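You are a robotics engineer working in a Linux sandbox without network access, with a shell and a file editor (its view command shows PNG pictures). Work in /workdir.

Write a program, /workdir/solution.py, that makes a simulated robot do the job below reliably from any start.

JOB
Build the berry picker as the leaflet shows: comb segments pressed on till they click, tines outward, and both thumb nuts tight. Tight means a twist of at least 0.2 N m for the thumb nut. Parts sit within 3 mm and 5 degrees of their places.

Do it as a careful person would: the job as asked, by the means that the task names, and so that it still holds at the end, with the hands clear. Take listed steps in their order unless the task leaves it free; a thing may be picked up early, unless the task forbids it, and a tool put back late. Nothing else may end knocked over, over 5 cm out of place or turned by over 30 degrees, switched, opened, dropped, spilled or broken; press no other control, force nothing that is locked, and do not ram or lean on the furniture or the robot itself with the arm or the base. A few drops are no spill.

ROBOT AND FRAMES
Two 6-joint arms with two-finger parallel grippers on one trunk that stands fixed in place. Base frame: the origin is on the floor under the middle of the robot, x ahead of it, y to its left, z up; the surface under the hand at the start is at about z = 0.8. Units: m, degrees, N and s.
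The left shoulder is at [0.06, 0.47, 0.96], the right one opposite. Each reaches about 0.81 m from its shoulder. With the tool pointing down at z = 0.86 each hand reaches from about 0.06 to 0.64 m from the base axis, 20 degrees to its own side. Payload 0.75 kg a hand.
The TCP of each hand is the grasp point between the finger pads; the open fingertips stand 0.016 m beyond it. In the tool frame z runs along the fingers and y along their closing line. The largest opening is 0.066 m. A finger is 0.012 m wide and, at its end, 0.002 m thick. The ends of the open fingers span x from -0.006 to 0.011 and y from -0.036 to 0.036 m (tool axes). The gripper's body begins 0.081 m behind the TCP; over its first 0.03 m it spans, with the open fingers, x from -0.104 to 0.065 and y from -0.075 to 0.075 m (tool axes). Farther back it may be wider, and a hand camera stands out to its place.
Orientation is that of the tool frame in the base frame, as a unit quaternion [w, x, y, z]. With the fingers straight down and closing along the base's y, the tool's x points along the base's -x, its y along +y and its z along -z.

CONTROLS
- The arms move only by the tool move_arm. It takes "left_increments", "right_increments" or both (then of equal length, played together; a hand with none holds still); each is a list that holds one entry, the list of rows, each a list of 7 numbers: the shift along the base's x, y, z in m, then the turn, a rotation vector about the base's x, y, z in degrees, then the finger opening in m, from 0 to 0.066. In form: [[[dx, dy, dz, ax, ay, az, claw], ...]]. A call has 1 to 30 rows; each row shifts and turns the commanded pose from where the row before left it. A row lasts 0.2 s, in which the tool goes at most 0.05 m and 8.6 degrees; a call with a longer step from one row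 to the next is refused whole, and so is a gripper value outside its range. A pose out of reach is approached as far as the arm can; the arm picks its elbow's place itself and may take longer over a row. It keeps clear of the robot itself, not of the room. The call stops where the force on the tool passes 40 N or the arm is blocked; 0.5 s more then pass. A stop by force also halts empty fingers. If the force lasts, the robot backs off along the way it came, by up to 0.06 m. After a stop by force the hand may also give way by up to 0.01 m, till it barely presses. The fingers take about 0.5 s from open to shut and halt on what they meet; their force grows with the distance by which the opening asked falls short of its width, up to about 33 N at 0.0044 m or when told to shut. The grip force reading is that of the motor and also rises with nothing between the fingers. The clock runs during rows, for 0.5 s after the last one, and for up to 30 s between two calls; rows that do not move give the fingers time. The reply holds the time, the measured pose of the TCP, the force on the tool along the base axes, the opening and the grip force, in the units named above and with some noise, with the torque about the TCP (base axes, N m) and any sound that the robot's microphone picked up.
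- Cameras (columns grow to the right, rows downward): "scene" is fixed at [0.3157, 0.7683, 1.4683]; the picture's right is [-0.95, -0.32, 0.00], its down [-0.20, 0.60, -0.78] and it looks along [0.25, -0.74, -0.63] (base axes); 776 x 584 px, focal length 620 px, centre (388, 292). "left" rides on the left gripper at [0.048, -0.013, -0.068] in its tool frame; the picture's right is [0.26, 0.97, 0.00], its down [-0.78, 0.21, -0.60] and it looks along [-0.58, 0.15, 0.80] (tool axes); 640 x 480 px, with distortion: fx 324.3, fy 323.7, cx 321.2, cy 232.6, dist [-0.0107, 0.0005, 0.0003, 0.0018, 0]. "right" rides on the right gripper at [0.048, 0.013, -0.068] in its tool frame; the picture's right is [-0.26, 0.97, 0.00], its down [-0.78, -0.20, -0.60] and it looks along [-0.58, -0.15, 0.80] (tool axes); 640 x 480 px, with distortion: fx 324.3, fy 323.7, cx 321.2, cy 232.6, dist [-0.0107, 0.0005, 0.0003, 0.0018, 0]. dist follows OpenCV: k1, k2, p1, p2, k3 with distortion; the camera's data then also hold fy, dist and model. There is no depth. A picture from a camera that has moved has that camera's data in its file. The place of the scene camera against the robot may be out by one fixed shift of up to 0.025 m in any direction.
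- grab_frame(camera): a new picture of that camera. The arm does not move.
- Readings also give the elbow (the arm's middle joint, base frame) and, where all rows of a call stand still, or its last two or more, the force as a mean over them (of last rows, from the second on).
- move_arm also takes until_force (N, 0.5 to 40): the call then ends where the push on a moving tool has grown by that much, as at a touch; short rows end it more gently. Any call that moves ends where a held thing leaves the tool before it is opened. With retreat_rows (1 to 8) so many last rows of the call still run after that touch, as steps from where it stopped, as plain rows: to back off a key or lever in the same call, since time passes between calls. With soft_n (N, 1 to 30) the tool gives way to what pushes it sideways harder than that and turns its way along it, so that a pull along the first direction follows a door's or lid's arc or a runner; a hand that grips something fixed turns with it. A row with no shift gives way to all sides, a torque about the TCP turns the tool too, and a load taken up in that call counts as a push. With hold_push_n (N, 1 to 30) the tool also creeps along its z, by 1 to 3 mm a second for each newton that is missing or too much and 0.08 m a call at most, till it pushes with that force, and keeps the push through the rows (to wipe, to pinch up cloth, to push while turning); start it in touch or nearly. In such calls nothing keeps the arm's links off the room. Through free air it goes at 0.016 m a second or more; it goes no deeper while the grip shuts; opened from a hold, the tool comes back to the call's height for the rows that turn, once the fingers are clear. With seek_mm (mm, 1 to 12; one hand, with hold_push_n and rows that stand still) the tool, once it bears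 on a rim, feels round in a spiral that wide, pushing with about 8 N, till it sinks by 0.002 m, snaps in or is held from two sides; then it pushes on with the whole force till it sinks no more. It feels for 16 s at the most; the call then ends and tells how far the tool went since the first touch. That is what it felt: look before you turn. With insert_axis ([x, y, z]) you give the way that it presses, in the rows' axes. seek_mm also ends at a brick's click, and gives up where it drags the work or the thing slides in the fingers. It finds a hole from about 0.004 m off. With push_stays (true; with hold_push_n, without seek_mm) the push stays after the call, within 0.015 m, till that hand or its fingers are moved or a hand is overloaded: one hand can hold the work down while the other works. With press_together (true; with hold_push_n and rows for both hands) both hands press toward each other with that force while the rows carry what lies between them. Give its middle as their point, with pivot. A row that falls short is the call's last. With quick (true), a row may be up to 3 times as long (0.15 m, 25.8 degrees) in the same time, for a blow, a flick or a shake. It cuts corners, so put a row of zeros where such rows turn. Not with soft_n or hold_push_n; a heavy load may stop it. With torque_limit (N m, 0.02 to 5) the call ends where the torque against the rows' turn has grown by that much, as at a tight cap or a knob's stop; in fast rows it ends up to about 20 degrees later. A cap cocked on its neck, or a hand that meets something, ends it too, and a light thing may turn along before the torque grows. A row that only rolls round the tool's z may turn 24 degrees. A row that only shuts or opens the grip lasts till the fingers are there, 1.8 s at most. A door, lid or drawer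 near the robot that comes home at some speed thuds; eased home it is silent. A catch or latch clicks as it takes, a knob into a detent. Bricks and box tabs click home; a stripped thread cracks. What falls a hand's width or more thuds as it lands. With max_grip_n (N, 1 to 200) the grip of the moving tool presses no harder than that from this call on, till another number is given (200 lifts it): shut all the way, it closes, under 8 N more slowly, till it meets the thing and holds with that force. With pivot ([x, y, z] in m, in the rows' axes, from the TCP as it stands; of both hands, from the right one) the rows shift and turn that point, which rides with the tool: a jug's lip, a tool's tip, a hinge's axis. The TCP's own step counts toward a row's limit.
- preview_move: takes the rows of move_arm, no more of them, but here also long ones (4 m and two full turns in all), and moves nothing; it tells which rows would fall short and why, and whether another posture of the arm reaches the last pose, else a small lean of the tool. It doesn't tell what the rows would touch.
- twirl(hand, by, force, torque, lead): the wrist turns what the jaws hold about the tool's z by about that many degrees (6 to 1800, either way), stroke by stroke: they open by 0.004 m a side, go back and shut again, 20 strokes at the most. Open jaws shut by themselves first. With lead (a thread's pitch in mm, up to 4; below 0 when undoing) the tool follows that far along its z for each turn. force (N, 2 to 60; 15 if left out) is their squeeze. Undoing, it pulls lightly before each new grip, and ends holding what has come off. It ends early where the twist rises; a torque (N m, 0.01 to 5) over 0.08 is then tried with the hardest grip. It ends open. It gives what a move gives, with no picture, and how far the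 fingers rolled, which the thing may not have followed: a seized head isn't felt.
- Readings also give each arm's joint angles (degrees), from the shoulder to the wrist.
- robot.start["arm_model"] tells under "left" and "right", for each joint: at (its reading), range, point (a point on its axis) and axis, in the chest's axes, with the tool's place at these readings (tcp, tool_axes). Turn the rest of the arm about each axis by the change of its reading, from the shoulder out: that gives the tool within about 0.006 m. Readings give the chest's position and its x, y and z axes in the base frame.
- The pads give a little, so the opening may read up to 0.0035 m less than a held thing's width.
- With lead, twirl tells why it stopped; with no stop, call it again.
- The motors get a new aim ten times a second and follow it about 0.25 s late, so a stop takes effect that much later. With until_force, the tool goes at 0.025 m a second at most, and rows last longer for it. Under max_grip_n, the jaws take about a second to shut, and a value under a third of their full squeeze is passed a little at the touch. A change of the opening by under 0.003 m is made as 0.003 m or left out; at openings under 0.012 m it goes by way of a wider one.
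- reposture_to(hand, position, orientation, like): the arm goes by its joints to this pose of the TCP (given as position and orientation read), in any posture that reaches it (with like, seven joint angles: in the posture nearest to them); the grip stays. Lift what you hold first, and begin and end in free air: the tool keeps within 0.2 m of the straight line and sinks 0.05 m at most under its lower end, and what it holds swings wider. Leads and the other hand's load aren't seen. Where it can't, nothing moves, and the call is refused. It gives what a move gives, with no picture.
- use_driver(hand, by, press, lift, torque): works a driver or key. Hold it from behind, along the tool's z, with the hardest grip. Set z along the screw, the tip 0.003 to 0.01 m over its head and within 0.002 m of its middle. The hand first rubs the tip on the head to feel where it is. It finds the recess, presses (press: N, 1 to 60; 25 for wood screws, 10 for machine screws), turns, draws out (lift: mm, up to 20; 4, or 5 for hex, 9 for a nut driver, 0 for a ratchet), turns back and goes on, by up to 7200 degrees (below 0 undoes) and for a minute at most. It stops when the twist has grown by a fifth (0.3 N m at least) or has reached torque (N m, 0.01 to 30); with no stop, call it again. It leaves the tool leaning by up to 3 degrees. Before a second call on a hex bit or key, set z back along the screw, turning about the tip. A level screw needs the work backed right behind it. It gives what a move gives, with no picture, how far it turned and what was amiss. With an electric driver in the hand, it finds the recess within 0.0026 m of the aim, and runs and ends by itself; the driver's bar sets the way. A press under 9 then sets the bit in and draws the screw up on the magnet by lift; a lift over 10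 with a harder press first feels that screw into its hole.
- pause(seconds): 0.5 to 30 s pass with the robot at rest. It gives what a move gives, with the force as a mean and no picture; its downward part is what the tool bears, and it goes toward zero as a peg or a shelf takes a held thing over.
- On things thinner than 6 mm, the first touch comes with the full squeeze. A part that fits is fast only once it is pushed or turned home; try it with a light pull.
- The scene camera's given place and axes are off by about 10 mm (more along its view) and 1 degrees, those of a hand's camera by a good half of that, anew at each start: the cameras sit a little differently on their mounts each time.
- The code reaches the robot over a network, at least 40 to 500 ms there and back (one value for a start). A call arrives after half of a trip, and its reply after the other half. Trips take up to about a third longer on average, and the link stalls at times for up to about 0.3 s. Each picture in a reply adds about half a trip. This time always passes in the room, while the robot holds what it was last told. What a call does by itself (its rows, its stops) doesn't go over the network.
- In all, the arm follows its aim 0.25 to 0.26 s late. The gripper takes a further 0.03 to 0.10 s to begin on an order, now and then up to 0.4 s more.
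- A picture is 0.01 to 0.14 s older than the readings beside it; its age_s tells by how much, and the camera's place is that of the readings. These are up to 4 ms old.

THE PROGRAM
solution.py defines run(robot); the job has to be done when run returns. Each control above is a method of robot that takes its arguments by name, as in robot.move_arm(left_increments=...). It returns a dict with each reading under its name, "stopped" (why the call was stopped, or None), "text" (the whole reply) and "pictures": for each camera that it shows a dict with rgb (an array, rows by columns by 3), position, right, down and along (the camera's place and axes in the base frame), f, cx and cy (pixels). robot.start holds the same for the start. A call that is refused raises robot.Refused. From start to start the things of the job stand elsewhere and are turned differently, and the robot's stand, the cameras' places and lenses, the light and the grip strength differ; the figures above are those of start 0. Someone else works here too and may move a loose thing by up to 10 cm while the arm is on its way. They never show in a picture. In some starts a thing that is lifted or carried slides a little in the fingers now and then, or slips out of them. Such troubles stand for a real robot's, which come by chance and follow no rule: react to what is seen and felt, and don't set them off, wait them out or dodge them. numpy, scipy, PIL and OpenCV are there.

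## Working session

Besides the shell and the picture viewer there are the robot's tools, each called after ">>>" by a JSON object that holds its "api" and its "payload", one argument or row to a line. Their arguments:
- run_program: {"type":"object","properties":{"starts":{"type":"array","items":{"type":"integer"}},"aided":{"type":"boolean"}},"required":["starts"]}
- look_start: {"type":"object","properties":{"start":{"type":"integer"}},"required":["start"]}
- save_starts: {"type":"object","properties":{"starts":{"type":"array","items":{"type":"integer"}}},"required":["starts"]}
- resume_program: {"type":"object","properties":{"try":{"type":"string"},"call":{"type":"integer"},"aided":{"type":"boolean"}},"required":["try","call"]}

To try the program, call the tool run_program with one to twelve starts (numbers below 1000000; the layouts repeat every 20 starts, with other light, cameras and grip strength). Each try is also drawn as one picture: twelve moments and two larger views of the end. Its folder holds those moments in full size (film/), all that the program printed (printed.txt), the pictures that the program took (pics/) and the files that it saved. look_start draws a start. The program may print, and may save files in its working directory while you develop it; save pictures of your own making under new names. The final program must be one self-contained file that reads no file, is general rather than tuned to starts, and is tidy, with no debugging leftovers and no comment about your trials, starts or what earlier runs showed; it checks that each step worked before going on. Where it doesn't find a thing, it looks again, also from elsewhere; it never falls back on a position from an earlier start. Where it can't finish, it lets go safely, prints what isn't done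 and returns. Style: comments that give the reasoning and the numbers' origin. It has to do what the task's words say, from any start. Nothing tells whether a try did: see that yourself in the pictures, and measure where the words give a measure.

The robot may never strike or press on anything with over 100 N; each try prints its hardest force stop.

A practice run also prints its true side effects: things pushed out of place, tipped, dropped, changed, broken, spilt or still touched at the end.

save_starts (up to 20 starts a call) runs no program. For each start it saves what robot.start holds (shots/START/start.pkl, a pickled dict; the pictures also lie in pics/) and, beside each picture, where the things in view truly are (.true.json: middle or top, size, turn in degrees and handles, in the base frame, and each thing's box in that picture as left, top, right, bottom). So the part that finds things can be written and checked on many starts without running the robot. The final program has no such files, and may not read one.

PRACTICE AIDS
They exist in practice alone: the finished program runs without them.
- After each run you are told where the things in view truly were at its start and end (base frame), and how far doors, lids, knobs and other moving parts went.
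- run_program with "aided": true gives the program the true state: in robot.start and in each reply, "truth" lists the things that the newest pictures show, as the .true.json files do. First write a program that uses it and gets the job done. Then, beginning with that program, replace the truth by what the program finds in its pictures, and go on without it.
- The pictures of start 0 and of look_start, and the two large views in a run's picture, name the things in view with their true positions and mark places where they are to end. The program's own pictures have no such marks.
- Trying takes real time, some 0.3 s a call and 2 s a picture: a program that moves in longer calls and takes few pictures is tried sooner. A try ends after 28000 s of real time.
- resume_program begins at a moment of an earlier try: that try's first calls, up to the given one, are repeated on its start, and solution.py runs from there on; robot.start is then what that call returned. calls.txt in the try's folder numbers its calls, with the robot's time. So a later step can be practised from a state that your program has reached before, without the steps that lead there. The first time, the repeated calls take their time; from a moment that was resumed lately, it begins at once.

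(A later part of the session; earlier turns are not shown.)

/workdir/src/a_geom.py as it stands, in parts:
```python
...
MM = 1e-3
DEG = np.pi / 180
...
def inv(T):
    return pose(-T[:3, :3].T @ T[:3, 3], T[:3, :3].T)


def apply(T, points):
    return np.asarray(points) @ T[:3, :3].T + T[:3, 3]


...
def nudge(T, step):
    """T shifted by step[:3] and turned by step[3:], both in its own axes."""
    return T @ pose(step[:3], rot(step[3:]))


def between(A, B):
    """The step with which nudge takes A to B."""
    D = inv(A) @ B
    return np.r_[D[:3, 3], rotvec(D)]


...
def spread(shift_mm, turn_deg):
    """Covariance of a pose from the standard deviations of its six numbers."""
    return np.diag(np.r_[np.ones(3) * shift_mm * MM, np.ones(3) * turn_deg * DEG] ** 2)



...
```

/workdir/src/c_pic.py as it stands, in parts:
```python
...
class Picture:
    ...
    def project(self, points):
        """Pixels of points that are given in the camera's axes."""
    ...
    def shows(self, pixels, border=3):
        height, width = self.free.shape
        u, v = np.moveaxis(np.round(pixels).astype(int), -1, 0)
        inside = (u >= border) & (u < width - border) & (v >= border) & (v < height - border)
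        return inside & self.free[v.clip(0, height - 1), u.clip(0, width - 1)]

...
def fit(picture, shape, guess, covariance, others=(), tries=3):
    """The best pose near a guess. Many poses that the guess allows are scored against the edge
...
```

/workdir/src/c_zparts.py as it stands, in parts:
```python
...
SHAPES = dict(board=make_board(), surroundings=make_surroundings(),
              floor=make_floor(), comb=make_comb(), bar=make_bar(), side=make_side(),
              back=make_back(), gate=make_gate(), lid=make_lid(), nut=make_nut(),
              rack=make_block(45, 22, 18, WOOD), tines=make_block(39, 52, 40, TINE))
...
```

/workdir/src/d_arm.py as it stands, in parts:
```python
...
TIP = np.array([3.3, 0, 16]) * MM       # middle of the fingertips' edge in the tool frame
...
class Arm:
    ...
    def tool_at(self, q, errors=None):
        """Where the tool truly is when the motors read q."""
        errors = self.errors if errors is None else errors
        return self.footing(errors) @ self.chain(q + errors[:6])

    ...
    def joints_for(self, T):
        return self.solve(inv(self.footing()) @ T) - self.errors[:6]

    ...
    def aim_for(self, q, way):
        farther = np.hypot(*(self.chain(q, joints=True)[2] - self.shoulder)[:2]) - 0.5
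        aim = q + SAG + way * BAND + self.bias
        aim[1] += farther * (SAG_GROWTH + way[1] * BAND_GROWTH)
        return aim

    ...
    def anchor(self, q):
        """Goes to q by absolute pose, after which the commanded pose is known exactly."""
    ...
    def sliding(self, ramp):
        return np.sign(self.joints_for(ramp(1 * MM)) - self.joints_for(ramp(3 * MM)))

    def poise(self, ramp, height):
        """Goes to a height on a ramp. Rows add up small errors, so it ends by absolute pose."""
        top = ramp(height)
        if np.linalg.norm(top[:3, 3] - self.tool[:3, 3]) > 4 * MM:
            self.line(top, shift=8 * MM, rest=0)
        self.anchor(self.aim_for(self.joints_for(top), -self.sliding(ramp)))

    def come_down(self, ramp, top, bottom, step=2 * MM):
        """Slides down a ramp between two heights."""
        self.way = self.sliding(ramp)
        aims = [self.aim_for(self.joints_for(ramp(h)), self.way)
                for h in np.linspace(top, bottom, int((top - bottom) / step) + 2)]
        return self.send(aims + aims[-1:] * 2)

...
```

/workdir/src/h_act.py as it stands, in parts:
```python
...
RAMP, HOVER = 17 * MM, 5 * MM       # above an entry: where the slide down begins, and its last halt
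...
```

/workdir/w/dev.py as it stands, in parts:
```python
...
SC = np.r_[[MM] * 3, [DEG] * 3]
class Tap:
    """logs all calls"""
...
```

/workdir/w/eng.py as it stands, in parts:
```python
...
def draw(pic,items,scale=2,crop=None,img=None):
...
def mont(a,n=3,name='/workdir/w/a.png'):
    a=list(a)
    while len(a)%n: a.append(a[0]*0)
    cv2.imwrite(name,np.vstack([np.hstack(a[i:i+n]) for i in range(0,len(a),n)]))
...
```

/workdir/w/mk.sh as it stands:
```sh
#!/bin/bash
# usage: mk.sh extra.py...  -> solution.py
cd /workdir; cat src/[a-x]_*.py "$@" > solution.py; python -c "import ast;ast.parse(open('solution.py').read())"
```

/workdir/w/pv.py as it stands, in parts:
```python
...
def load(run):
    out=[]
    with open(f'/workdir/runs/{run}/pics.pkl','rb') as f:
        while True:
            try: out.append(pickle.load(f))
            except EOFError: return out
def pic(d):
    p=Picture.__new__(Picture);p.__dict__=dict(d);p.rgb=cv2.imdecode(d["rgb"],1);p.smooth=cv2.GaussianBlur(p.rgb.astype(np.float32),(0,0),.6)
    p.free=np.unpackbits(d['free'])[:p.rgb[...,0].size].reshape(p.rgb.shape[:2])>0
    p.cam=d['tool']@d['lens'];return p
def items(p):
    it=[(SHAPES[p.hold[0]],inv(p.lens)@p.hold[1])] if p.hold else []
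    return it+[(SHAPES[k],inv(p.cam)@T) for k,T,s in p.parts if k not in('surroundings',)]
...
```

```bash
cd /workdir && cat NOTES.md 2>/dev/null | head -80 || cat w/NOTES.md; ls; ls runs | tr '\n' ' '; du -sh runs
```

```text
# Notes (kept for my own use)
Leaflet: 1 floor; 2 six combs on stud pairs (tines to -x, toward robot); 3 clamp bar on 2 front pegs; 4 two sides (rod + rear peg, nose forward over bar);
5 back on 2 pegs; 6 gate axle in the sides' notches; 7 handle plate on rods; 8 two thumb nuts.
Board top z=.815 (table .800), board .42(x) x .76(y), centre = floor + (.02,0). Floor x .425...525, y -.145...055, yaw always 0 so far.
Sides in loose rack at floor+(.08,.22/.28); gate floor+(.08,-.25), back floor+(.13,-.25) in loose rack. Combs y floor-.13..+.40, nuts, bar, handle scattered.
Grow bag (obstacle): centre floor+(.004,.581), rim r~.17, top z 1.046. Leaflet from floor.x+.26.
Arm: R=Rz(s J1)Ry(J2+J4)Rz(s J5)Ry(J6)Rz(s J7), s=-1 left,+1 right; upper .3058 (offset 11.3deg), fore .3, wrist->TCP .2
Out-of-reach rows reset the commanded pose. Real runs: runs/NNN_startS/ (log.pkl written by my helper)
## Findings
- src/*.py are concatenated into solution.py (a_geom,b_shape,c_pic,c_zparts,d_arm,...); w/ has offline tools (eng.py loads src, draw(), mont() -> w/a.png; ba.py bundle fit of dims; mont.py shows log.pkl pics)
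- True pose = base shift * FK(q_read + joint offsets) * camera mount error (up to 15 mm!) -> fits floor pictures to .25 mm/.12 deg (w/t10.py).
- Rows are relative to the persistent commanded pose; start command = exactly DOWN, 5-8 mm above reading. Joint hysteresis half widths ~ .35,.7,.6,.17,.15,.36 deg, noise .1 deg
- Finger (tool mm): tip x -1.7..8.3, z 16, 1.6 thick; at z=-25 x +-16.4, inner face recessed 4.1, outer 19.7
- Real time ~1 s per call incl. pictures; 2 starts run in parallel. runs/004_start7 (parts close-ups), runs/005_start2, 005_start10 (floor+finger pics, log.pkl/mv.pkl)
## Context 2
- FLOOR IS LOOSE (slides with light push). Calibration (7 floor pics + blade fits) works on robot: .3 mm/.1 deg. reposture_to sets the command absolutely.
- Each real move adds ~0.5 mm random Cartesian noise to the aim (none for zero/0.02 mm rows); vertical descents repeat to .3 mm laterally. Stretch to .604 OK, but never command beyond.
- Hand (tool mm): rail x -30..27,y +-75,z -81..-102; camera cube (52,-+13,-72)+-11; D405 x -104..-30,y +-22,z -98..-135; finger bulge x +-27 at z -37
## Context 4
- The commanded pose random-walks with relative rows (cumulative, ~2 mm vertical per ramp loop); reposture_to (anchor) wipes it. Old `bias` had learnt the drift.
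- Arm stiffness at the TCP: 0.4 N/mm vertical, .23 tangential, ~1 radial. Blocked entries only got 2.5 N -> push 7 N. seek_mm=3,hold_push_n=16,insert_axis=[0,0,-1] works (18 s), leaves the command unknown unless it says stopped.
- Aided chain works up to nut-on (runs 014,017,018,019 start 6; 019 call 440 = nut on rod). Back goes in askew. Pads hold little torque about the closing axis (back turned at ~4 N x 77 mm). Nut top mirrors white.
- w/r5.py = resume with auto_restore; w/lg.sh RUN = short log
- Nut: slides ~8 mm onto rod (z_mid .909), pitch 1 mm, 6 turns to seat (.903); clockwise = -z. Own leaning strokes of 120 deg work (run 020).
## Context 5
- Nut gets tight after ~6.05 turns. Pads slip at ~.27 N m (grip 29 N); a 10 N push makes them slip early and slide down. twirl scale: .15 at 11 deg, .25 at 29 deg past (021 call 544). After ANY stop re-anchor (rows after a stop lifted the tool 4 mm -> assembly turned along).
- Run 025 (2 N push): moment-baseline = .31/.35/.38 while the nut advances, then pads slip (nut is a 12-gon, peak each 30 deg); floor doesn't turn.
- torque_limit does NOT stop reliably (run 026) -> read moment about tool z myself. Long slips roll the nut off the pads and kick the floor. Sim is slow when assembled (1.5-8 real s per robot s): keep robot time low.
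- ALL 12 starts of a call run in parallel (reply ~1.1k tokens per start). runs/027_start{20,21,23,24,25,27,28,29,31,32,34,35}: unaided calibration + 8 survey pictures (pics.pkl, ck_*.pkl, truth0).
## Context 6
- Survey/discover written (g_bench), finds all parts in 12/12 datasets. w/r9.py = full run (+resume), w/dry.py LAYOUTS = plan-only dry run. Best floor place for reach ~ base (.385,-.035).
NOTES.md
pics
runs
shots
solution.py
src
start0
w
002_start0 003_start0 004_start7 005_start10 005_start2 006_start2 007_start2 008_start2 009_start2 009_start7 010_start2 010_start7 011_start2 011_start7 012_start7 013_start7 014_start2 014_start6 015_start6 016_start2 017_start6 018_start6 019_start6 020_start6 021_start6 022_start6 023_start6 024_start6 025_start6 026_start6 027_start20 027_start21 027_start23 027_start24 027_start25 027_start27 027_start28 027_start29 027_start31 027_start32 027_start34 027_start35 028_start40 028_start41 028_start42 028_start43 028_start44 028_start45 028_start47 028_start48 028_start52 028_start53 028_start54 028_start55 2.3G	runs
```

```bash
cd /workdir && cat > w/r10.py <<'E'


@quiet
def run(robot):
    robot = Tap(robot)
    arms = [Arm(robot, 'left'), Arm(robot, 'right')]
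    for a in arms: a.anchor(a.park)
    out = []
    for arm, el in ((arms[0], 46), (arms[1], 62)):
        q = np.array([55, 38 - (el - 46) * .55, el, 0, 0, 140]) * DEG; q[4] = np.pi - q[1] - q[2] - 12 * DEG
        arm.anchor(q); T = arm.tool_at(q); print(T[:3, 3])
        ramp = arm.ramp(T, TIP)
        for rep in range(6):
            for method in ('rows', 'few', 'abs1', 'abs3'):
                arm.poise(ramp, RAMP); res = []
                for top, bottom in ((RAMP, HOVER), (HOVER, 0)):
                    if method == 'rows': arm.come_down(ramp, top, bottom)
                    elif method == 'few': arm.come_down(ramp, top, bottom, step=13 * MM)
                    else:
                        for h in np.linspace(top, bottom, 2 if method == 'abs1' else 4 if bottom else 3)[1:]:
                            arm.anchor(arm.aim_for(arm.joints_for(ramp(h)), arm.sliding(ramp)))
                    res.append(np.r_[(apply(arm.tool, TIP) - apply(ramp(bottom), TIP)) / MM, (arm.q - arm.joints_for(ramp(bottom))) / DEG])
                out.append((el, method, res))
        arm.anchor(arm.park)
    pickle.dump(out, open('out.pkl', 'wb'))
E
w/mk.sh w/dev.py w/r10.py
```

```text
(no output)
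```

>>> {"api": "run_program", "payload": {
  "starts": [53,47,40],
  "aided": true
}}

```text
start 53: the program ran to its end; ended at 273 s after 234 calls; force stops 0; side effects: none; picture: runs/029_start53/film.png
truly, at the start (base frame, m): clamp bar middle [0.419, -0.245, 0.829], turned 93.0 degrees; picker side middle [0.505, 0.335, 0.852], turned -90.0 degrees; picker side middle [0.505, 0.275, 0.852], turned -90.0 degrees; picker back middle [0.555, -0.195, 0.852], turned -90.0 degrees; berry gate middle [0.505, -0.195, 0.847], turned -90.0 degrees; handle plate middle [0.335, -0.225, 0.84], turned -90.0 degrees; comb segment middle [0.303, 0.401, 0.824], turned -3.0 degrees; comb segment middle [0.485, 0.149, 0.824], turned 85.0 degrees; comb segment middle [0.39, 0.316, 0.824], turned -159.0 degrees; comb segment middle [0.287, 0.266, 0.824], turned -104.0 degrees; comb segment middle [0.34, 0.198, 0.824], turned -73.0 degrees; comb segment middle [0.267, 0.109, 0.824], turned 22.0 degrees; thumb nut middle [0.324, 0.136, 0.823], turned 174.0 degrees; thumb nut middle [0.284, -0.081, 0.823], turned -110.0 degrees; picker floor middle [0.425, 0.055, 0.862], turned -90.0 degrees; picker work board middle [0.445, 0.055, 0.807], turned -90.0 degrees
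truly, at the end (base frame, m): clamp bar middle [0.419, -0.245, 0.829], turned 93.0 degrees; picker side middle [0.505, 0.335, 0.852], turned -90.0 degrees; picker side middle [0.505, 0.275, 0.852], turned -90.0 degrees; picker back middle [0.555, -0.195, 0.852], turned -90.0 degrees; berry gate middle [0.505, -0.195, 0.847], turned -90.0 degrees; handle plate middle [0.335, -0.225, 0.84], turned -90.0 degrees; comb segment middle [0.303, 0.401, 0.824], turned -3.0 degrees; comb segment middle [0.485, 0.149, 0.824], turned 85.0 degrees; comb segment middle [0.39, 0.316, 0.824], turned -159.0 degrees; comb segment middle [0.287, 0.266, 0.824], turned -104.0 degrees; comb segment middle [0.34, 0.198, 0.824], turned -73.0 degrees; comb segment middle [0.267, 0.109, 0.824], turned 22.0 degrees; thumb nut middle [0.324, 0.136, 0.823], turned 174.0 degrees; thumb nut middle [0.284, -0.081, 0.823], turned -110.0 degrees; grow bag rim middle [0.429, 0.636, 0.993]; side wall block middle [0.515, 0.305, 0.824], turned 0.0 degrees
[0.39 0.   1.  ]
[ 0.37 -0.03  0.99]

start 47: the program ran to its end; ended at 279 s after 234 calls; force stops 0; side effects: none; picture: runs/029_start47/film.png
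truly, at the start (base frame, m): clamp bar middle [0.444, -0.353, 0.822], turned -104.0 degrees; picker side middle [0.505, 0.285, 0.852], turned -90.0 degrees; picker side middle [0.505, 0.225, 0.852], turned -90.0 degrees; picker back middle [0.555, -0.245, 0.852], turned -90.0 degrees; berry gate middle [0.505, -0.245, 0.847], turned -90.0 degrees; handle plate middle [0.336, -0.295, 0.84], turned 88.0 degrees; comb segment middle [0.38, 0.375, 0.824], turned -113.0 degrees; comb segment middle [0.302, 0.319, 0.824], turned 87.0 degrees; comb segment middle [0.393, 0.252, 0.824], turned 21.0 degrees; comb segment middle [0.477, 0.137, 0.824], turned 48.0 degrees; comb segment middle [0.289, 0.205, 0.824], turned -78.0 degrees; comb segment middle [0.31, 0.114, 0.824], turned -146.0 degrees; thumb nut middle [0.337, -0.187, 0.823], turned 14.0 degrees; thumb nut middle [0.258, 0.012, 0.823], turned -90.0 degrees; picker floor middle [0.425, 0.005, 0.862], turned -90.0 degrees; picker work board middle [0.445, 0.005, 0.807], turned -90.0 degrees
truly, at the end (base frame, m): clamp bar middle [0.444, -0.353, 0.822], turned -104.0 degrees; picker side middle [0.505, 0.285, 0.852], turned -90.0 degrees; picker side middle [0.505, 0.225, 0.852], turned -90.0 degrees; picker back middle [0.555, -0.245, 0.852], turned -90.0 degrees; berry gate middle [0.505, -0.245, 0.847], turned -90.0 degrees; handle plate middle [0.336, -0.295, 0.84], turned 88.0 degrees; comb segment middle [0.38, 0.375, 0.824], turned -113.0 degrees; comb segment middle [0.302, 0.319, 0.824], turned 87.0 degrees; comb segment middle [0.393, 0.252, 0.824], turned 21.0 degrees; comb segment middle [0.477, 0.137, 0.824], turned 48.0 degrees; comb segment middle [0.289, 0.205, 0.824], turned -78.0 degrees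; comb segment middle [0.31, 0.114, 0.824], turned -146.0 degrees; thumb nut middle [0.337, -0.187, 0.823], turned 14.0 degrees; thumb nut middle [0.258, 0.012, 0.823], turned -90.0 degrees; grow bag rim middle [0.429, 0.586, 0.993]; open grow bag middle [0.429, 0.586, 0.876], turned -90.0 degrees
[0.39 0.   1.  ]
[ 0.37 -0.03  0.99]

start 40: the program ran to its end; ended at 260 s after 234 calls; force stops 0; side effects: none; picture: runs/029_start40/film.png
truly, at the start (base frame, m): clamp bar middle [0.485, -0.265, 0.829], turned -90.0 degrees; picker side middle [0.555, 0.285, 0.852], turned -90.0 degrees; picker side middle [0.555, 0.225, 0.852], turned -90.0 degrees; picker back middle [0.605, -0.245, 0.852], turned -90.0 degrees; berry gate middle [0.555, -0.245, 0.847], turned -90.0 degrees; handle plate middle [0.376, -0.284, 0.84], turned -143.0 degrees; comb segment middle [0.368, 0.363, 0.824], turned 119.0 degrees; comb segment middle [0.375, -0.053, 0.824], turned -13.0 degrees; comb segment middle [0.403, 0.235, 0.824], turned 78.0 degrees; comb segment middle [0.464, 0.13, 0.824], turned -113.0 degrees; comb segment middle [0.347, 0.122, 0.824], turned 78.0 degrees; thumb nut middle [0.295, -0.163, 0.823], turned -102.0 degrees; thumb nut middle [0.521, -0.095, 0.823], turned -1.0 degrees; picker floor middle [0.475, 0.005, 0.862], turned -90.0 degrees; picker work board middle [0.495, 0.005, 0.807], turned -90.0 degrees; back wall block middle [0.58, -0.245, 0.824], turned -90.0 degrees
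truly, at the end (base frame, m): clamp bar middle [0.485, -0.265, 0.829], turned -90.0 degrees; picker side middle [0.555, 0.285, 0.852], turned -90.0 degrees; picker side middle [0.555, 0.225, 0.852], turned -90.0 degrees; picker back middle [0.605, -0.245, 0.852], turned -90.0 degrees; berry gate middle [0.555, -0.245, 0.847], turned -90.0 degrees; handle plate middle [0.376, -0.284, 0.84], turned -143.0 degrees; comb segment middle [0.368, 0.363, 0.824], turned 119.0 degrees; comb segment middle [0.375, -0.053, 0.824], turned -13.0 degrees; comb segment middle [0.403, 0.235, 0.824], turned 78.0 degrees; comb segment middle [0.464, 0.13, 0.824], turned -113.0 degrees; comb segment middle [0.347, 0.122, 0.824], turned 78.0 degrees; thumb nut middle [0.295, -0.163, 0.823], turned -102.0 degrees; thumb nut middle [0.521, -0.095, 0.823], turned -1.0 degrees; grow bag rim middle [0.479, 0.586, 0.993]; open grow bag middle [0.479, 0.586, 0.876], turned -90.0 degrees
[0.39 0.   1.  ]
[ 0.37 -0.03  0.99]
```

```bash
cd /workdir && cat > w/t49.py <<'E'
import pickle,glob,numpy as np,sys
np.set_printoptions(precision=2,suppress=True,linewidth=200)
for d in sorted(glob.glob('runs/%s_start*'%sys.argv[1])):
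    out=pickle.load(open(d+'/out.pkl','rb'))
    for el in sorted({o[0] for o in out}):
        for m in dict.fromkeys(o[1] for o in out):
            r=np.array([o[2] for o in out if o[:2]==(el,m)])
            print(d[-2:],el,m.ljust(5),'hover mean',r[:,0,:3].mean(0),'sd',r[:,0,:3].std(0),'| entry-hover mean',(r[:,1]-r[:,0])[:,:3].mean(0),'sd',(r[:,1]-r[:,0])[:,:3].std(0))
E
python w/t49.py 029
```

```text
40 46 rows  hover mean [1.01 0.41 1.34] sd [0.31 0.29 0.9 ] | entry-hover mean [-0.42  0.02 -0.77] sd [0.54 0.93 0.55]
40 46 few   hover mean [1.28 0.92 0.1 ] sd [0.62 0.51 0.31] | entry-hover mean [-0.17 -0.04  0.32] sd [0.4  0.15 0.65]
40 46 abs1  hover mean [1.28 0.75 0.  ] sd [0.21 0.3  0.26] | entry-hover mean [ 0.06 -0.09  0.64] sd [0.28 0.4  0.37]
40 46 abs3  hover mean [1.33 0.58 1.01] sd [0.31 0.36 0.43] | entry-hover mean [-0.36 -0.19 -0.56] sd [0.31 0.38 0.49]
40 62 rows  hover mean [ 0.74 -0.63 -2.29] sd [0.23 0.39 1.84] | entry-hover mean [ 0.48 -0.12  1.47] sd [0.41 0.59 1.8 ]
40 62 few   hover mean [ 0.9  -0.3   0.12] sd [0.57 0.65 0.71] | entry-hover mean [ 0.14  0.23 -1.32] sd [0.23 0.19 1.83]
40 62 abs1  hover mean [ 1.08 -0.2  -0.44] sd [0.32 0.16 1.09] | entry-hover mean [-0.12 -0.1  -0.64] sd [0.35 0.46 1.19]
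40 62 abs3  hover mean [ 0.8  -0.37 -0.51] sd [0.31 0.39 1.19] | entry-hover mean [ 0.18  0.06 -0.62] sd [0.36 0.56 2.16]
47 46 rows  hover mean [0.77 0.2  1.49] sd [0.2  0.27 1.3 ] | entry-hover mean [-0.06  0.12  0.12] sd [0.33 0.36 1.82]
47 46 few   hover mean [0.86 0.11 0.6 ] sd [0.4  0.39 0.26] | entry-hover mean [-0.27  0.16  0.91] sd [0.51 0.47 1.02]
47 46 abs1  hover mean [1.14 0.62 0.37] sd [0.29 0.24 0.3 ] | entry-hover mean [-0.28 -0.15  0.43] sd [0.48 0.37 0.24]
47 46 abs3  hover mean [0.58 0.7  1.42] sd [0.33 0.61 0.88] | entry-hover mean [ 0.17 -0.27  0.68] sd [0.37 0.71 0.8 ]
47 62 rows  hover mean [ 0.25 -0.55 -1.91] sd [0.52 0.38 1.04] | entry-hover mean [0.23 0.05 0.42] sd [0.57 0.51 2.1 ]
47 62 few   hover mean [-0.27 -0.34 -0.5 ] sd [0.45 0.64 0.83] | entry-hover mean [ 0.4   0.12 -0.38] sd [0.48 0.6  0.99]
47 62 abs1  hover mean [ 0.08 -0.09 -0.02] sd [0.28 0.24 0.71] | entry-hover mean [ 0.32 -0.03  0.11] sd [0.31 0.47 0.48]
47 62 abs3  hover mean [ 0.45 -0.34 -1.4 ] sd [0.17 0.21 0.94] | entry-hover mean [-0.21  0.01  0.07] sd [0.22 0.37 1.54]
53 46 rows  hover mean [0.55 0.3  0.58] sd [0.38 0.23 0.38] | entry-hover mean [-0.05 -0.03  0.72] sd [0.52 0.52 1.48]
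53 46 few   hover mean [0.95 0.41 0.25] sd [0.32 0.26 0.26] | entry-hover mean [-0.2  -0.12  0.88] sd [0.5  0.37 0.71]
53 46 abs1  hover mean [ 1.4   0.49 -0.02] sd [0.27 0.19 0.36] | entry-hover mean [-0.53 -0.11  0.58] sd [0.27 0.25 0.59]
53 46 abs3  hover mean [ 0.91 -0.1   1.29] sd [0.24 0.14 0.96] | entry-hover mean [ 0.03  0.26 -0.42] sd [0.18 0.18 1.61]
53 62 rows  hover mean [ 0.69 -0.36 -2.46] sd [0.35 0.41 1.15] | entry-hover mean [-0.17  0.1   0.63] sd [0.66 0.54 1.52]
53 62 few   hover mean [ 0.45 -0.23 -1.64] sd [0.35 0.49 0.67] | entry-hover mean [0.09 0.41 0.88] sd [0.69 0.32 1.01]
53 62 abs1  hover mean [ 0.72 -0.19 -0.19] sd [0.23 0.08 0.49] | entry-hover mean [-0.31  0.37 -0.64] sd [0.27 0.38 1.13]
53 62 abs3  hover mean [ 0.46  0.07 -1.04] sd [0.14 0.14 0.72] | entry-hover mean [0.05 0.24 0.39] sd [0.31 0.29 1.01]
```

```bash
cd /workdir; cd w && cat > t50.py <<'E'
from pv import *
D=load('028_start55');out=[]
for i in (84,85):
    p=pic(D[i]);k,h=p.hold;g=inv(p.lens)@h
    for dz in (0,-8,-11,-13,-14.5,-16):
        f=fit(p,SHAPES[k],nudge(g,np.r_[0,0,dz*MM,0,0,0]),spread((1,.3,1),(.4,1,.4)));print(i,dz,round(f.score,2),f.count,between(g,f.T)/SC)
    f=fit(p,SHAPES[k],nudge(g,np.r_[0,0,-14*MM,0,0,0]),spread((1,.3,1),(.4,1,.4)))
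    p.rgb=(p.rgb/255)**.7*255;out.append(draw(p,[(SHAPES[k],f.T)],1))
mont(out,2)
E
python t50.py
```

```text
84 0 0.31 85 [ 1.69  0.56 -3.28 -1.11 -2.55 -0.2 ]
84 -8 0.59 94 [ -0.98   0.16 -12.55   0.26  -2.02  -0.14]
84 -11 0.61 94 [ -1.08   0.15 -12.89   0.29  -1.86  -0.14]
84 -13 0.59 95 [ -1.16   0.14 -13.16   0.31  -1.72  -0.14]
84 -14.5 0.58 95 [ -1.23   0.13 -13.38   0.33  -1.61  -0.14]
84 -16 0.55 95 [ -1.29   0.12 -13.59   0.35  -1.49  -0.15]
85 0 0.5 85 [ 1.85  0.69 -3.09 -1.09 -2.68 -0.16]
85 -8 0.8 94 [ -0.77   0.31 -12.48   0.36  -2.23  -0.06]
85 -11 0.8 94 [ -0.88   0.3  -12.84   0.39  -2.05  -0.07]
85 -13 0.77 94 [ -0.95   0.29 -13.1    0.41  -1.93  -0.07]
85 -14.5 0.78 95 [ -1.01   0.28 -13.32   0.43  -1.83  -0.06]
85 -16 0.74 95 [ -1.07   0.27 -13.51   0.44  -1.71  -0.07]
```

View /workdir/w/a.png

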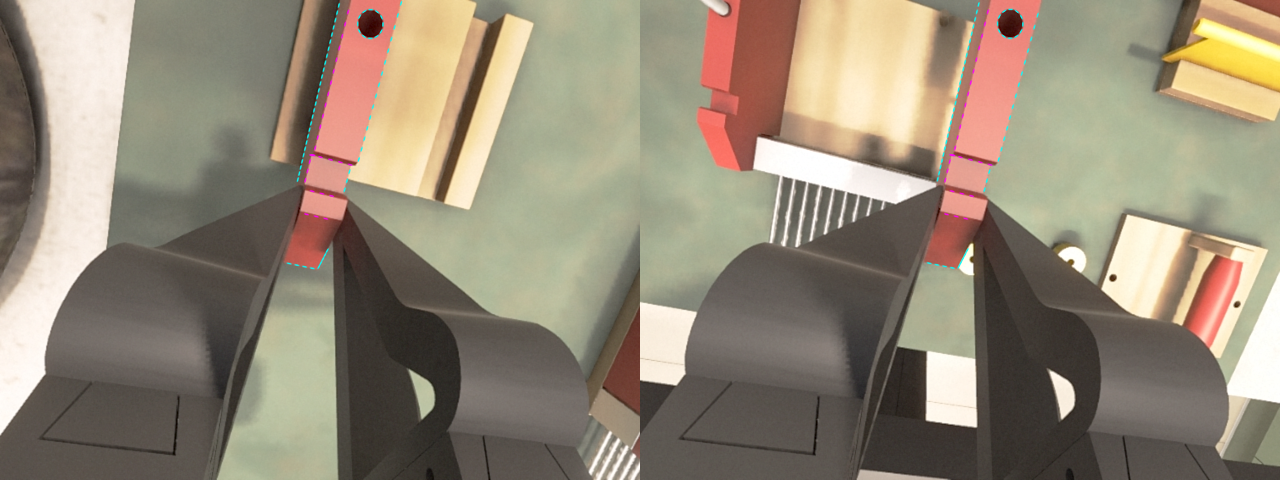

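```bash
cd /workdir && ls runs/028_start55/film; python -c "
import cv2
a=cv2.imread('runs/028_start55/film.png');print(a.shape)
h=a.shape[0];cv2.imwrite('w/a.png',a[int(h*.58):])"
```

```text
00_0s.png
01_45s.png
02_77s.png
03_144s.png
04_187s.png
05_275s.png
06_344s.png
07_480s.png
08_599s.png
09_783s.png
10_820s.png
11_868s.png
(1000, 1280, 3)
```

View /workdir/w/a.png

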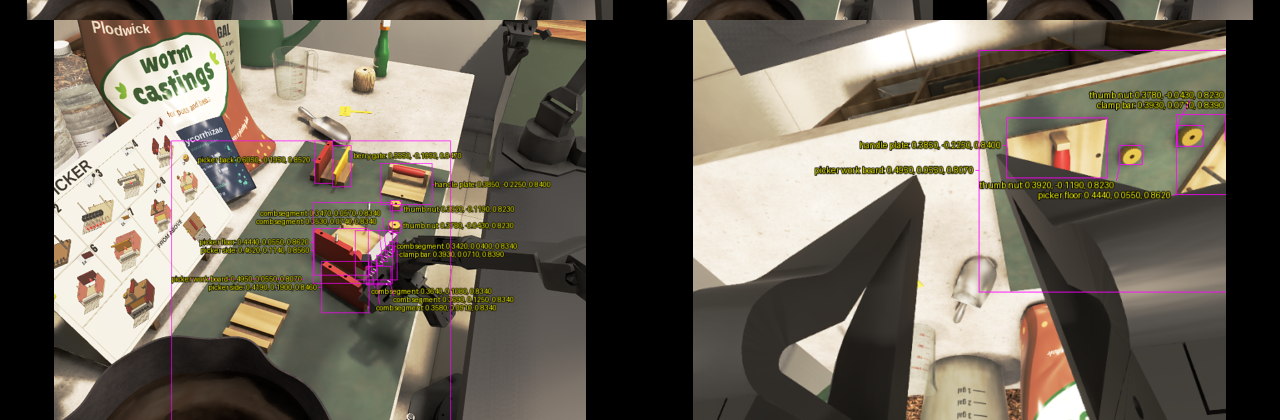

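```bash
cd /workdir && python - <<'E'
import pickle,glob,numpy as np,re
np.set_printoptions(precision=2,suppress=True,linewidth=200)
for d in sorted(glob.glob('runs/029_start*')):
    out=pickle.load(open(d+'/out.pkl','rb'))
    for el in (46,62):
        r=np.array([o[2] for o in out if o[:2]==(el,'abs1')]);print(d[-2:],el,r[:,0,3:].mean(0),r[:,1,3:].mean(0))
rows=pickle.load(open('w/hov.pkl','rb'))
for arm in('left','right'):
    for kind in ('comb','side','back','bar'):
        e=np.array([r[6] for r in rows if r[4]==0 and r[3]==arm and r[2]==kind])
        if len(e): print(arm,kind,len(e),'mean',e.mean(0),'sd',e.std(0))
import collections
S=collections.defaultdict(list)
for d in sorted(glob.glob('runs/028_start*')):
    for l in open(d+'/log.txt'):
        m=re.match(r'\s+fit (held \w+|comb|bar|side|back|gate|lid|nut|floor) (\S+) n(\d+)',l)
        if m and not(d[-2:] in('53','55') and 'side' in m[1]) and int(m[3])>20: S[m[1]].append(float(m[2]))
for k,v in S.items(): print(k,len(v),np.sort(v)[:6],np.percentile(v,[10,50]))
E
grep -h "ENTRY" runs/028_start4*/log.txt runs/028_start5[24]/log.txt | grep -v "next 6\|next 3" | cut -c1-110
```

```text
40 46 [-0.14  0.1  -0.19 -0.01  0.13  0.04] [-0.19 -0.02 -0.08  0.13  0.   -0.  ]
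40 62 [-0.11  0.15 -0.17  0.02  0.06  0.11] [-0.12  0.19 -0.13  0.04  0.06  0.08]
47 46 [-0.13  0.17 -0.39  0.01  0.3   0.06] [-0.12 -0.12  0.08  0.07 -0.11  0.07]
47 62 [-0.03 -0.05  0.09  0.05 -0.08  0.06] [-0.07  0.1  -0.2   0.08  0.18  0.  ]
53 46 [-0.18  0.08 -0.12  0.1   0.   -0.01] [-0.15 -0.11  0.12  0.15 -0.16  0.01]
53 62 [-0.06  0.08 -0.09 -0.04  0.03  0.03] [-0.11  0.11 -0.02  0.21 -0.08 -0.02]
left comb 46 mean [ 0.08  0.03 -0.17 -0.13  0.06  0.06] sd [0.1  0.2  0.36 0.17 0.29 0.19]
left side 9 mean [-0.04  0.1  -0.22  0.16  0.14  0.02] sd [0.11 0.16 0.3  0.13 0.24 0.1 ]
left back 2 mean [-0.02  0.36  0.12 -0.29 -0.17  0.12] sd [0.1  0.19 0.28 0.12 0.36 0.16]
right comb 25 mean [-0.06  0.07 -0.15  0.05  0.07 -0.02] sd [0.09 0.16 0.27 0.14 0.26 0.19]
right side 9 mean [ 0.01  0.1  -0.07  0.07  0.   -0.03] sd [0.1  0.17 0.33 0.15 0.29 0.16]
right back 4 mean [-0.05  0.05  0.22 -0.05 -0.24 -0.07] sd [0.07 0.19 0.29 0.22 0.21 0.2 ]
right bar 10 mean [-0.03  0.11 -0.02  0.09 -0.04 -0.  ] sd [0.1  0.17 0.2  0.19 0.22 0.22]
comb 188 [0.08 0.1  0.27 0.3  0.32 0.32] [0.4  0.52]
held comb 368 [0.3  0.31 0.31 0.32 0.32 0.33] [0.43 0.57]
floor 769 [0.32 0.32 0.32 0.33 0.34 0.34] [0.38 0.49]
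bar 26 [0.48 0.5  0.5  0.58 0.59 0.61] [0.54 0.74]
held bar 45 [0.24 0.49 0.5  0.52 0.54 0.58] [0.56 0.64]
side 46 [0.46 0.47 0.48 0.49 0.49 0.5 ] [0.49 0.62]
held side 98 [0.32 0.33 0.35 0.35 0.35 0.37] [0.45 0.56]
back 16 [0.64 0.64 0.65 0.66 0.67 0.67] [0.65 0.7 ]
held back 37 [0.21 0.24 0.3  0.32 0.35 0.37] [0.34 0.55]
gate 12 [0.49 0.58 0.6  0.62 0.63 0.69] [0.58 0.69]
held gate 29 [0.2  0.28 0.29 0.29 0.31 0.35] [0.29 0.63]
lid 72 [0.59 0.61 0.62 0.62 0.63 0.63] [0.63 0.69]
held lid 109 [0.21 0.22 0.24 0.25 0.47 0.48] [0.51 0.6 ]
nut 16 [0.56 0.61 0.62 0.62 0.62 0.62] [0.61 0.65]
held nut 21 [0.5  0.56 0.58 0.59 0.59 0.59] [0.58 0.63]
   ENTRY comb 0 loops 2 next 9 sunk [[-0.1, -0.5, 5.9], [-0.1, -0.5, 5.9]] [-6.0, 6.4, 11.1] time_s: 165.1
   ENTRY comb 0 loops 2 next 9 sunk [[0.1, 0.4, 5.5], [0.1, 0.5, 5.5]] [-7.7, 7.8, 8.1] time_s: 213.1
   ENTRY comb 0 loops 1 next 9 sunk [[0.3, -0.0, 4.0], [0.3, 0.1, 4.2]] [-7.1, 8.8, 8.8] time_s: 255.5
   ENTRY comb 0 loops 2 next 9 sunk [[0.0, 0.3, 3.7], [0.0, 0.4, 3.6]] [-5.8, 6.3, 8.4] time_s: 300.7
   ENTRY comb 0 loops 2 next None sunk [[-0.2, 0.3, 5.8], [-0.2, 0.4, 5.7]] [6.6, -9.4, 16.9] time_s: 302.3
   ENTRY comb 0 loops 3 next 9 sunk [[0.6, -0.1, 4.2], [0.6, 0.0, 4.3]] [5.9, -8.4, 11.8] time_s: 345.9
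   ENTRY comb 0 loops 3 next 9 sunk [[0.2, 0.0, 3.9], [0.2, 0.0, 3.9]] [-0.6, -0.1, 11.3] time_s: 397.8
   ENTRY lid 0 loops 3 next None sunk [[1.4, 1.6, 10.4], [1.1, 1.6, 11.4]] [-2.7, -5.2, 1.3] time_s: 787.1
   ENTRY comb 0 loops 1 next 9 sunk [[-0.2, 0.1, 5.3], [-0.2, 0.1, 5.3]] [-5.5, -6.3, 9.0] time_s: 322.5
   ENTRY comb 0 loops 1 next 9 sunk [[-0.2, 0.3, 3.3], [-0.2, 0.4, 3.4]] [1.1, 1.1, 11.1] time_s: 472.3
   ENTRY comb 0 loops 1 next None sunk [[0.1, 0.3, 4.6], [0.1, 0.4, 4.8]] [0.6, 0.5, 16.1] time_s: 474.0
   ENTRY comb 0 loops 1 next 9 sunk [[-0.1, 0.2, 4.7], [-0.1, 0.2, 4.6]] [5.8, -9.3, 11.8] time_s: 201.7
   ENTRY comb 0 loops 1 next 9 sunk [[-0.7, 2.7, -0.2], [-0.7, 2.7, -0.3]] [-3.7, 7.4, 13.3] time_s: 292.8
   ENTRY comb 0 loops 1 next None sunk [[-0.6, 2.8, -0.1], [-0.6, 2.8, -0.2]] [-0.1, 1.5, 18.5] time_s: 294.5
   ENTRY comb 1 loops 1 next 9 sunk [[0.3, 1.0, 3.8], [0.3, 1.0, 3.7]] [-2.5, 3.2, 9.4] time_s: 304.7
   ENTRY comb 1 loops 1 next None sunk [[0.4, 1.1, 5.3], [0.4, 1.1, 5.3]] [-0.8, 1.3, 17.3] time_s: 306.4
   ENTRY comb 0 loops 1 next 9 sunk [[0.3, 0.6, 4.4], [0.3, 0.6, 4.2]] [5.6, -9.8, 11.4] time_s: 347.0
   ENTRY comb 0 loops 1 next 9 sunk [[0.3, 0.7, 4.5], [0.3, 0.8, 4.6]] [-7.8, 10.8, 10.4] time_s: 396.0
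   ENTRY comb 0 loops 1 next 9 sunk [[0.5, -0.1, 4.3], [0.5, -0.1, 4.4]] [3.9, -7.0, 8.6] time_s: 439.2
   ENTRY side 0 loops 1 next None sunk [[2.6, -3.1, 14.3]] [-7.9, 13.0, -2.7] time_s: 535.5
   ENTRY comb 0 loops 1 next 9 sunk [[0.2, -0.2, 4.9], [0.2, -0.1, 4.8]] [4.9, -7.0, 11.8] time_s: 210.8
   ENTRY comb 0 loops 1 next 9 sunk [[0.5, 1.2, 4.8], [0.5, 1.1, 4.6]] [0.8, -2.6, 9.2] time_s: 310.6
   ENTRY comb 0 loops 2 next 9 sunk [[0.6, 1.2, 5.3], [0.6, 1.0, 5.2]] [5.4, -9.1, 12.5] time_s: 368.2
   ENTRY comb 0 loops 2 next 9 sunk [[0.4, 0.3, 5.2], [0.4, 0.3, 5.3]] [-2.0, 3.4, 7.8] time_s: 425.8
   ENTRY comb 0 loops 2 next 9 sunk [[-0.4, -0.0, 5.4], [-0.4, -0.0, 5.2]] [1.8, 2.2, 13.2] time_s: 522.7
   ENTRY comb 0 loops 2 next 9 sunk [[-0.1, 0.7, 3.9], [-0.1, 0.7, 3.9]] [-1.2, 1.2, 11.9] time_s: 179.6
   ENTRY comb 0 loops 1 next 9 sunk [[0.2, 0.4, 4.5], [0.2, 0.5, 4.4]] [-4.5, 5.8, 9.2] time_s: 217.3
   ENTRY comb 0 loops 1 next 9 sunk [[-0.3, 1.1, 3.2], [-0.3, 1.2, 3.2]] [-4.5, 8.0, 10.6] time_s: 260.4
   ENTRY comb 0 loops 1 next None sunk [[-0.1, 1.1, 7.9], [-0.1, 1.1, 7.9]] [0.6, 0.1, 14.5] time_s: 262.0 | h
   ENTRY comb 0 loops 1 next 9 sunk [[-0.4, 0.2, 4.3], [-0.4, 0.2, 4.2]] [3.3, -4.0, 10.2] time_s: 301.3
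   ENTRY comb 0 loops 1 next 9 sunk [[-0.4, 0.3, 4.5], [-0.4, 0.3, 4.4]] [1.2, 3.6, 11.1] time_s: 374.3
   ENTRY comb 0 loops 1 next 9 sunk [[-0.3, 0.5, 4.2], [-0.3, 0.6, 4.2]] [1.6, 0.2, 12.0] time_s: 455.5
   ENTRY bar 0 loops 1 next None sunk [[-1.0, 3.0, 4.3], [-1.6, 3.0, 6.5]] [-2.0, -4.6, 3.7] time_s: 505.5
   ENTRY comb 0 loops 1 next 9 sunk [[0.0, 0.1, 5.4], [0.0, 0.1, 5.4]] [7.2, 7.6, 11.7] time_s: 179.2
   ENTRY comb 0 loops 2 next 9 sunk [[-0.4, 0.1, 6.4], [-0.4, 0.1, 6.4]] [-8.1, -7.6, 9.6] time_s: 303.8
   ENTRY comb 0 loops 1 next 9 sunk [[-0.2, 0.4, 5.0], [-0.2, 0.4, 5.0]] [-3.8, -2.6, 10.0] time_s: 418.1
   ENTRY comb 0 loops 3 next 9 sunk [[-1.7, -0.9, 0.4], [-1.7, -1.0, 0.2]] [5.1, 4.2, 12.8] time_s: 555.5
   ENTRY comb 0 loops 3 next None sunk [[-1.7, -0.9, 0.5], [-1.7, -1.0, 0.2]] [-1.2, -2.4, 16.3] time_s: 557.6
   ENTRY comb 1 loops 1 next 9 sunk [[-1.7, -1.1, 0.2], [-1.7, -1.1, 0.0]] [-0.7, -0.7, 13.2] time_s: 570.2
   ENTRY comb 1 loops 1 next None sunk [[-1.8, -1.0, 0.3], [-1.8, -1.0, 0.1]] [7.6, 6.1, 18.1] time_s: 572.4
   ENTRY comb 2 loops 1 next 9 sunk [[-0.1, -0.6, 5.2], [-0.1, -0.6, 5.1]] [-8.0, -4.8, 9.4] time_s: 585.0
   ENTRY comb 0 loops 1 next 9 sunk [[-1.8, -0.9, -0.7], [-1.8, -0.9, -0.9]] [-2.3, -1.6, 11.6] time_s: 680.6
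   ENTRY comb 0 loops 1 next None sunk [[-1.7, -0.8, -0.6], [-1.7, -0.8, -0.8]] [-5.0, -4.0, 15.2] time_s: 682
   ENTRY comb 1 loops 1 next 9 sunk [[0.1, -0.1, 4.5], [0.1, 0.0, 4.4]] [5.6, 3.6, 9.3] time_s: 695.5
   ENTRY comb 0 loops 2 next 9 sunk [[-0.2, 0.1, 4.6], [-0.2, 0.1, 4.6]] [-1.9, -1.6, 10.3] time_s: 813.6
   ENTRY bar 0 loops 1 next None sunk [[0.5, 1.1, 8.0], [0.4, 1.1, 7.5]] [-4.9, -3.6, 1.6] time_s: 868.7
   ENTRY comb 0 loops 1 next 9 sunk [[-0.2, 0.2, 4.5], [-0.2, 0.3, 4.4]] [3.5, -4.7, 11.6] time_s: 233.6
   ENTRY comb 0 loops 1 next 9 sunk [[-0.1, 0.6, 4.9], [-0.1, 0.6, 4.8]] [4.4, -6.3, 9.4] time_s: 275.0
   ENTRY comb 0 loops 2 next 9 sunk [[0.7, -0.3, 6.2], [0.7, -0.2, 6.1]] [0.6, -0.2, 11.5] time_s: 321.4
   ENTRY comb 0 loops 2 next 9 sunk [[-0.1, 0.2, 6.1], [-0.1, 0.2, 6.1]] [7.2, -10.6, 13.0] time_s: 368.9
   ENTRY comb 0 loops 2 next 9 sunk [[-1.3, 2.1, 0.4], [-1.3, 2.1, 0.1]] [0.5, 0.2, 13.9] time_s: 411.3
   ENTRY comb 0 loops 2 next None sunk [[-1.5, 2.1, 0.5], [-1.5, 2.0, 0.2]] [-1.5, 2.7, 19.4] time_s: 413.0
   ENTRY comb 1 loops 3 next 9 sunk [[-0.0, -0.2, 4.6], [-0.0, -0.2, 4.6]] [0.3, -0.4, 9.7] time_s: 433.2
   ENTRY comb 0 loops 1 next 9 sunk [[0.1, -0.5, 5.4], [0.1, -0.6, 5.4]] [-3.8, 4.2, 8.8] time_s: 520.1
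   ENTRY comb 0 loops 1 next 9 sunk [[-0.3, -0.1, 4.5], [-0.3, -0.1, 4.5]] [-2.5, 3.1, 11.1] time_s: 165.1
   ENTRY comb 0 loops 1 next 9 sunk [[-0.3, -0.3, 4.4], [-0.3, -0.2, 4.4]] [2.2, 3.5, 12.0] time_s: 219.3
   ENTRY comb 0 loops 2 next 9 sunk [[0.0, -0.0, 4.4], [0.0, -0.0, 4.5]] [-5.2, 7.3, 9.8] time_s: 277.0
   ENTRY comb 0 loops 1 next 9 sunk [[0.4, 1.8, -0.6], [0.4, 1.8, -0.7]] [1.1, -1.2, 13.9] time_s: 319.4
   ENTRY comb 0 loops 1 next None sunk [[0.2, 1.6, -0.6], [0.2, 1.6, -0.7]] [-5.3, 8.9, 16.7] time_s: 321.1
   ENTRY comb 1 loops 1 next 9 sunk [[-0.3, -0.1, 3.3], [-0.3, -0.1, 3.2]] [1.9, -1.2, 10.4] time_s: 331.7
   ENTRY comb 1 loops 1 next None sunk [[-0.2, -0.5, 4.9], [-0.2, -0.5, 4.8]] [5.8, -8.8, 17.5] time_s: 333.5
   ENTRY comb 0 loops 1 next 9 sunk [[0.1, -0.8, 4.8], [0.1, -0.8, 4.8]] [1.9, -3.7, 8.9] time_s: 381.8
   ENTRY comb 0 loops 3 next 9 sunk [[-0.1, 0.4, 5.0], [-0.1, 0.3, 4.9]] [1.7, 1.6, 10.1] time_s: 482.9
   ENTRY bar 0 loops 1 next None sunk [[-0.6, -1.0, -1.9], [-0.2, -1.0, -2.2]] [5.7, 9.0, 9.3] time_s: 536.9
   ENTRY back 0 loops 3 next None sunk [[2.3, -2.1, 1.4], [1.8, -2.1, 1.5]] [-8.7, -6.7, 6.1] time_s: 798.9
   ENTRY comb 0 loops 2 next 9 sunk [[-0.6, 0.3, 4.3], [-0.6, 0.3, 4.2]] [-0.8, 0.3, 10.1] time_s: 214.3
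   ENTRY comb 0 loops 1 next 9 sunk [[-0.2, 0.9, 5.3], [-0.2, 0.9, 5.3]] [-3.2, 3.9, 9.1] time_s: 259.6
   ENTRY comb 0 loops 1 next 9 sunk [[0.1, 1.0, 6.3], [0.1, 0.9, 6.3]] [8.5, -10.5, 12.1] time_s: 310.3
   ENTRY comb 0 loops 1 next 9 sunk [[-1.3, 1.9, 0.2], [-1.3, 1.9, 0.1]] [5.9, -6.8, 14.5] time_s: 356.4
   ENTRY comb 0 loops 1 next None sunk [[-1.5, 2.1, 0.3], [-1.5, 2.0, 0.2]] [8.0, -10.0, 19.7] time_s: 358.3
   ENTRY comb 1 loops 1 next 9 sunk [[0.2, 0.7, 5.2], [0.2, 0.5, 5.2]] [-0.9, 0.2, 9.1] time_s: 369.5
   ENTRY comb 0 loops 1 next 9 sunk [[-0.2, 0.4, 5.2], [-0.2, 0.4, 5.1]] [-4.5, -6.1, 8.7] time_s: 465.7
   ENTRY comb 0 loops 2 next 9 sunk [[-0.6, 0.7, 5.0], [-0.6, 0.7, 5.1]] [-0.2, -0.9, 11.1] time_s: 584.5
   ENTRY comb 0 loops 1 next 9 sunk [[-0.6, -1.3, -0.1], [-0.6, -1.3, -0.2]] [-5.9, -5.5, 11.3] time_s: 155.1
   ENTRY comb 0 loops 1 next None sunk [[-0.6, -1.3, -0.0], [-0.6, -1.3, -0.1]] [5.1, 6.4, 18.7] time_s: 156.6
   ENTRY comb 1 loops 1 next 9 sunk [[-0.3, -0.2, 4.9], [-0.3, -0.2, 4.8]] [-3.7, -4.4, 10.7] time_s: 165.8
   ENTRY comb 0 loops 1 next 9 sunk [[-0.4, -0.0, 5.0], [-0.4, -0.1, 5.0]] [1.9, 2.5, 11.4] time_s: 202.1
   ENTRY comb 0 loops 1 next 9 sunk [[0.5, -0.4, 5.6], [0.5, -0.2, 5.6]] [-2.7, -2.2, 8.5] time_s: 236.0
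   ENTRY comb 0 loops 1 next 9 sunk [[-0.2, -0.2, 5.1], [-0.2, -0.2, 5.1]] [-4.3, -5.2, 8.8] time_s: 324.5
   ENTRY comb 0 loops 1 next 9 sunk [[-0.1, -0.1, 4.7], [-0.1, -0.1, 4.8]] [-1.3, -1.6, 9.0] time_s: 410.3
   ENTRY comb 0 loops 2 next 9 sunk [[-0.4, 0.8, 5.9], [-0.4, 0.8, 5.9]] [-4.5, -3.9, 12.0] time_s: 492.8
```

```bash
cd /workdir && grep -n " bar " runs/028_start47/log.txt | cut -c1-100 | head; cd w; python - <<'E'
from pv import *
D=load('028_start47');out=[]
for i,x in enumerate(D[:34]):
    p=pic(x);c=apply(inv(p.cam),(0.019,-.358,.007));px=p.project(c)
    if c[2]>0 and p.shows(px,30):
        im=cv2.copyMakeBorder(p.rgb[:,:,::-1],110,110,110,110,0);u,v=px.astype(int);im=cv2.resize(im[v:v+220,u:u+220],None,fx=1.3,fy=1.3);cv2.putText(im,str(i),(5,25),0,.8,(0,0,255),2);out.append(im)
mont(out[:8],4)
E
```

```text
324:TROUBLE no way to bring a bar to its place
327:TROUBLE no way to bring a bar to its place
330:TROUBLE no way to bring a bar to its place
354:TROUBLE no way to bring a bar to its place
357:TROUBLE no way to bring a bar to its place
360:TROUBLE no way to bring a bar to its place
380:      no bar 0.73 [-112.   12.   -0.] 89 0
385:TROUBLE no way to bring a bar to its place
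```

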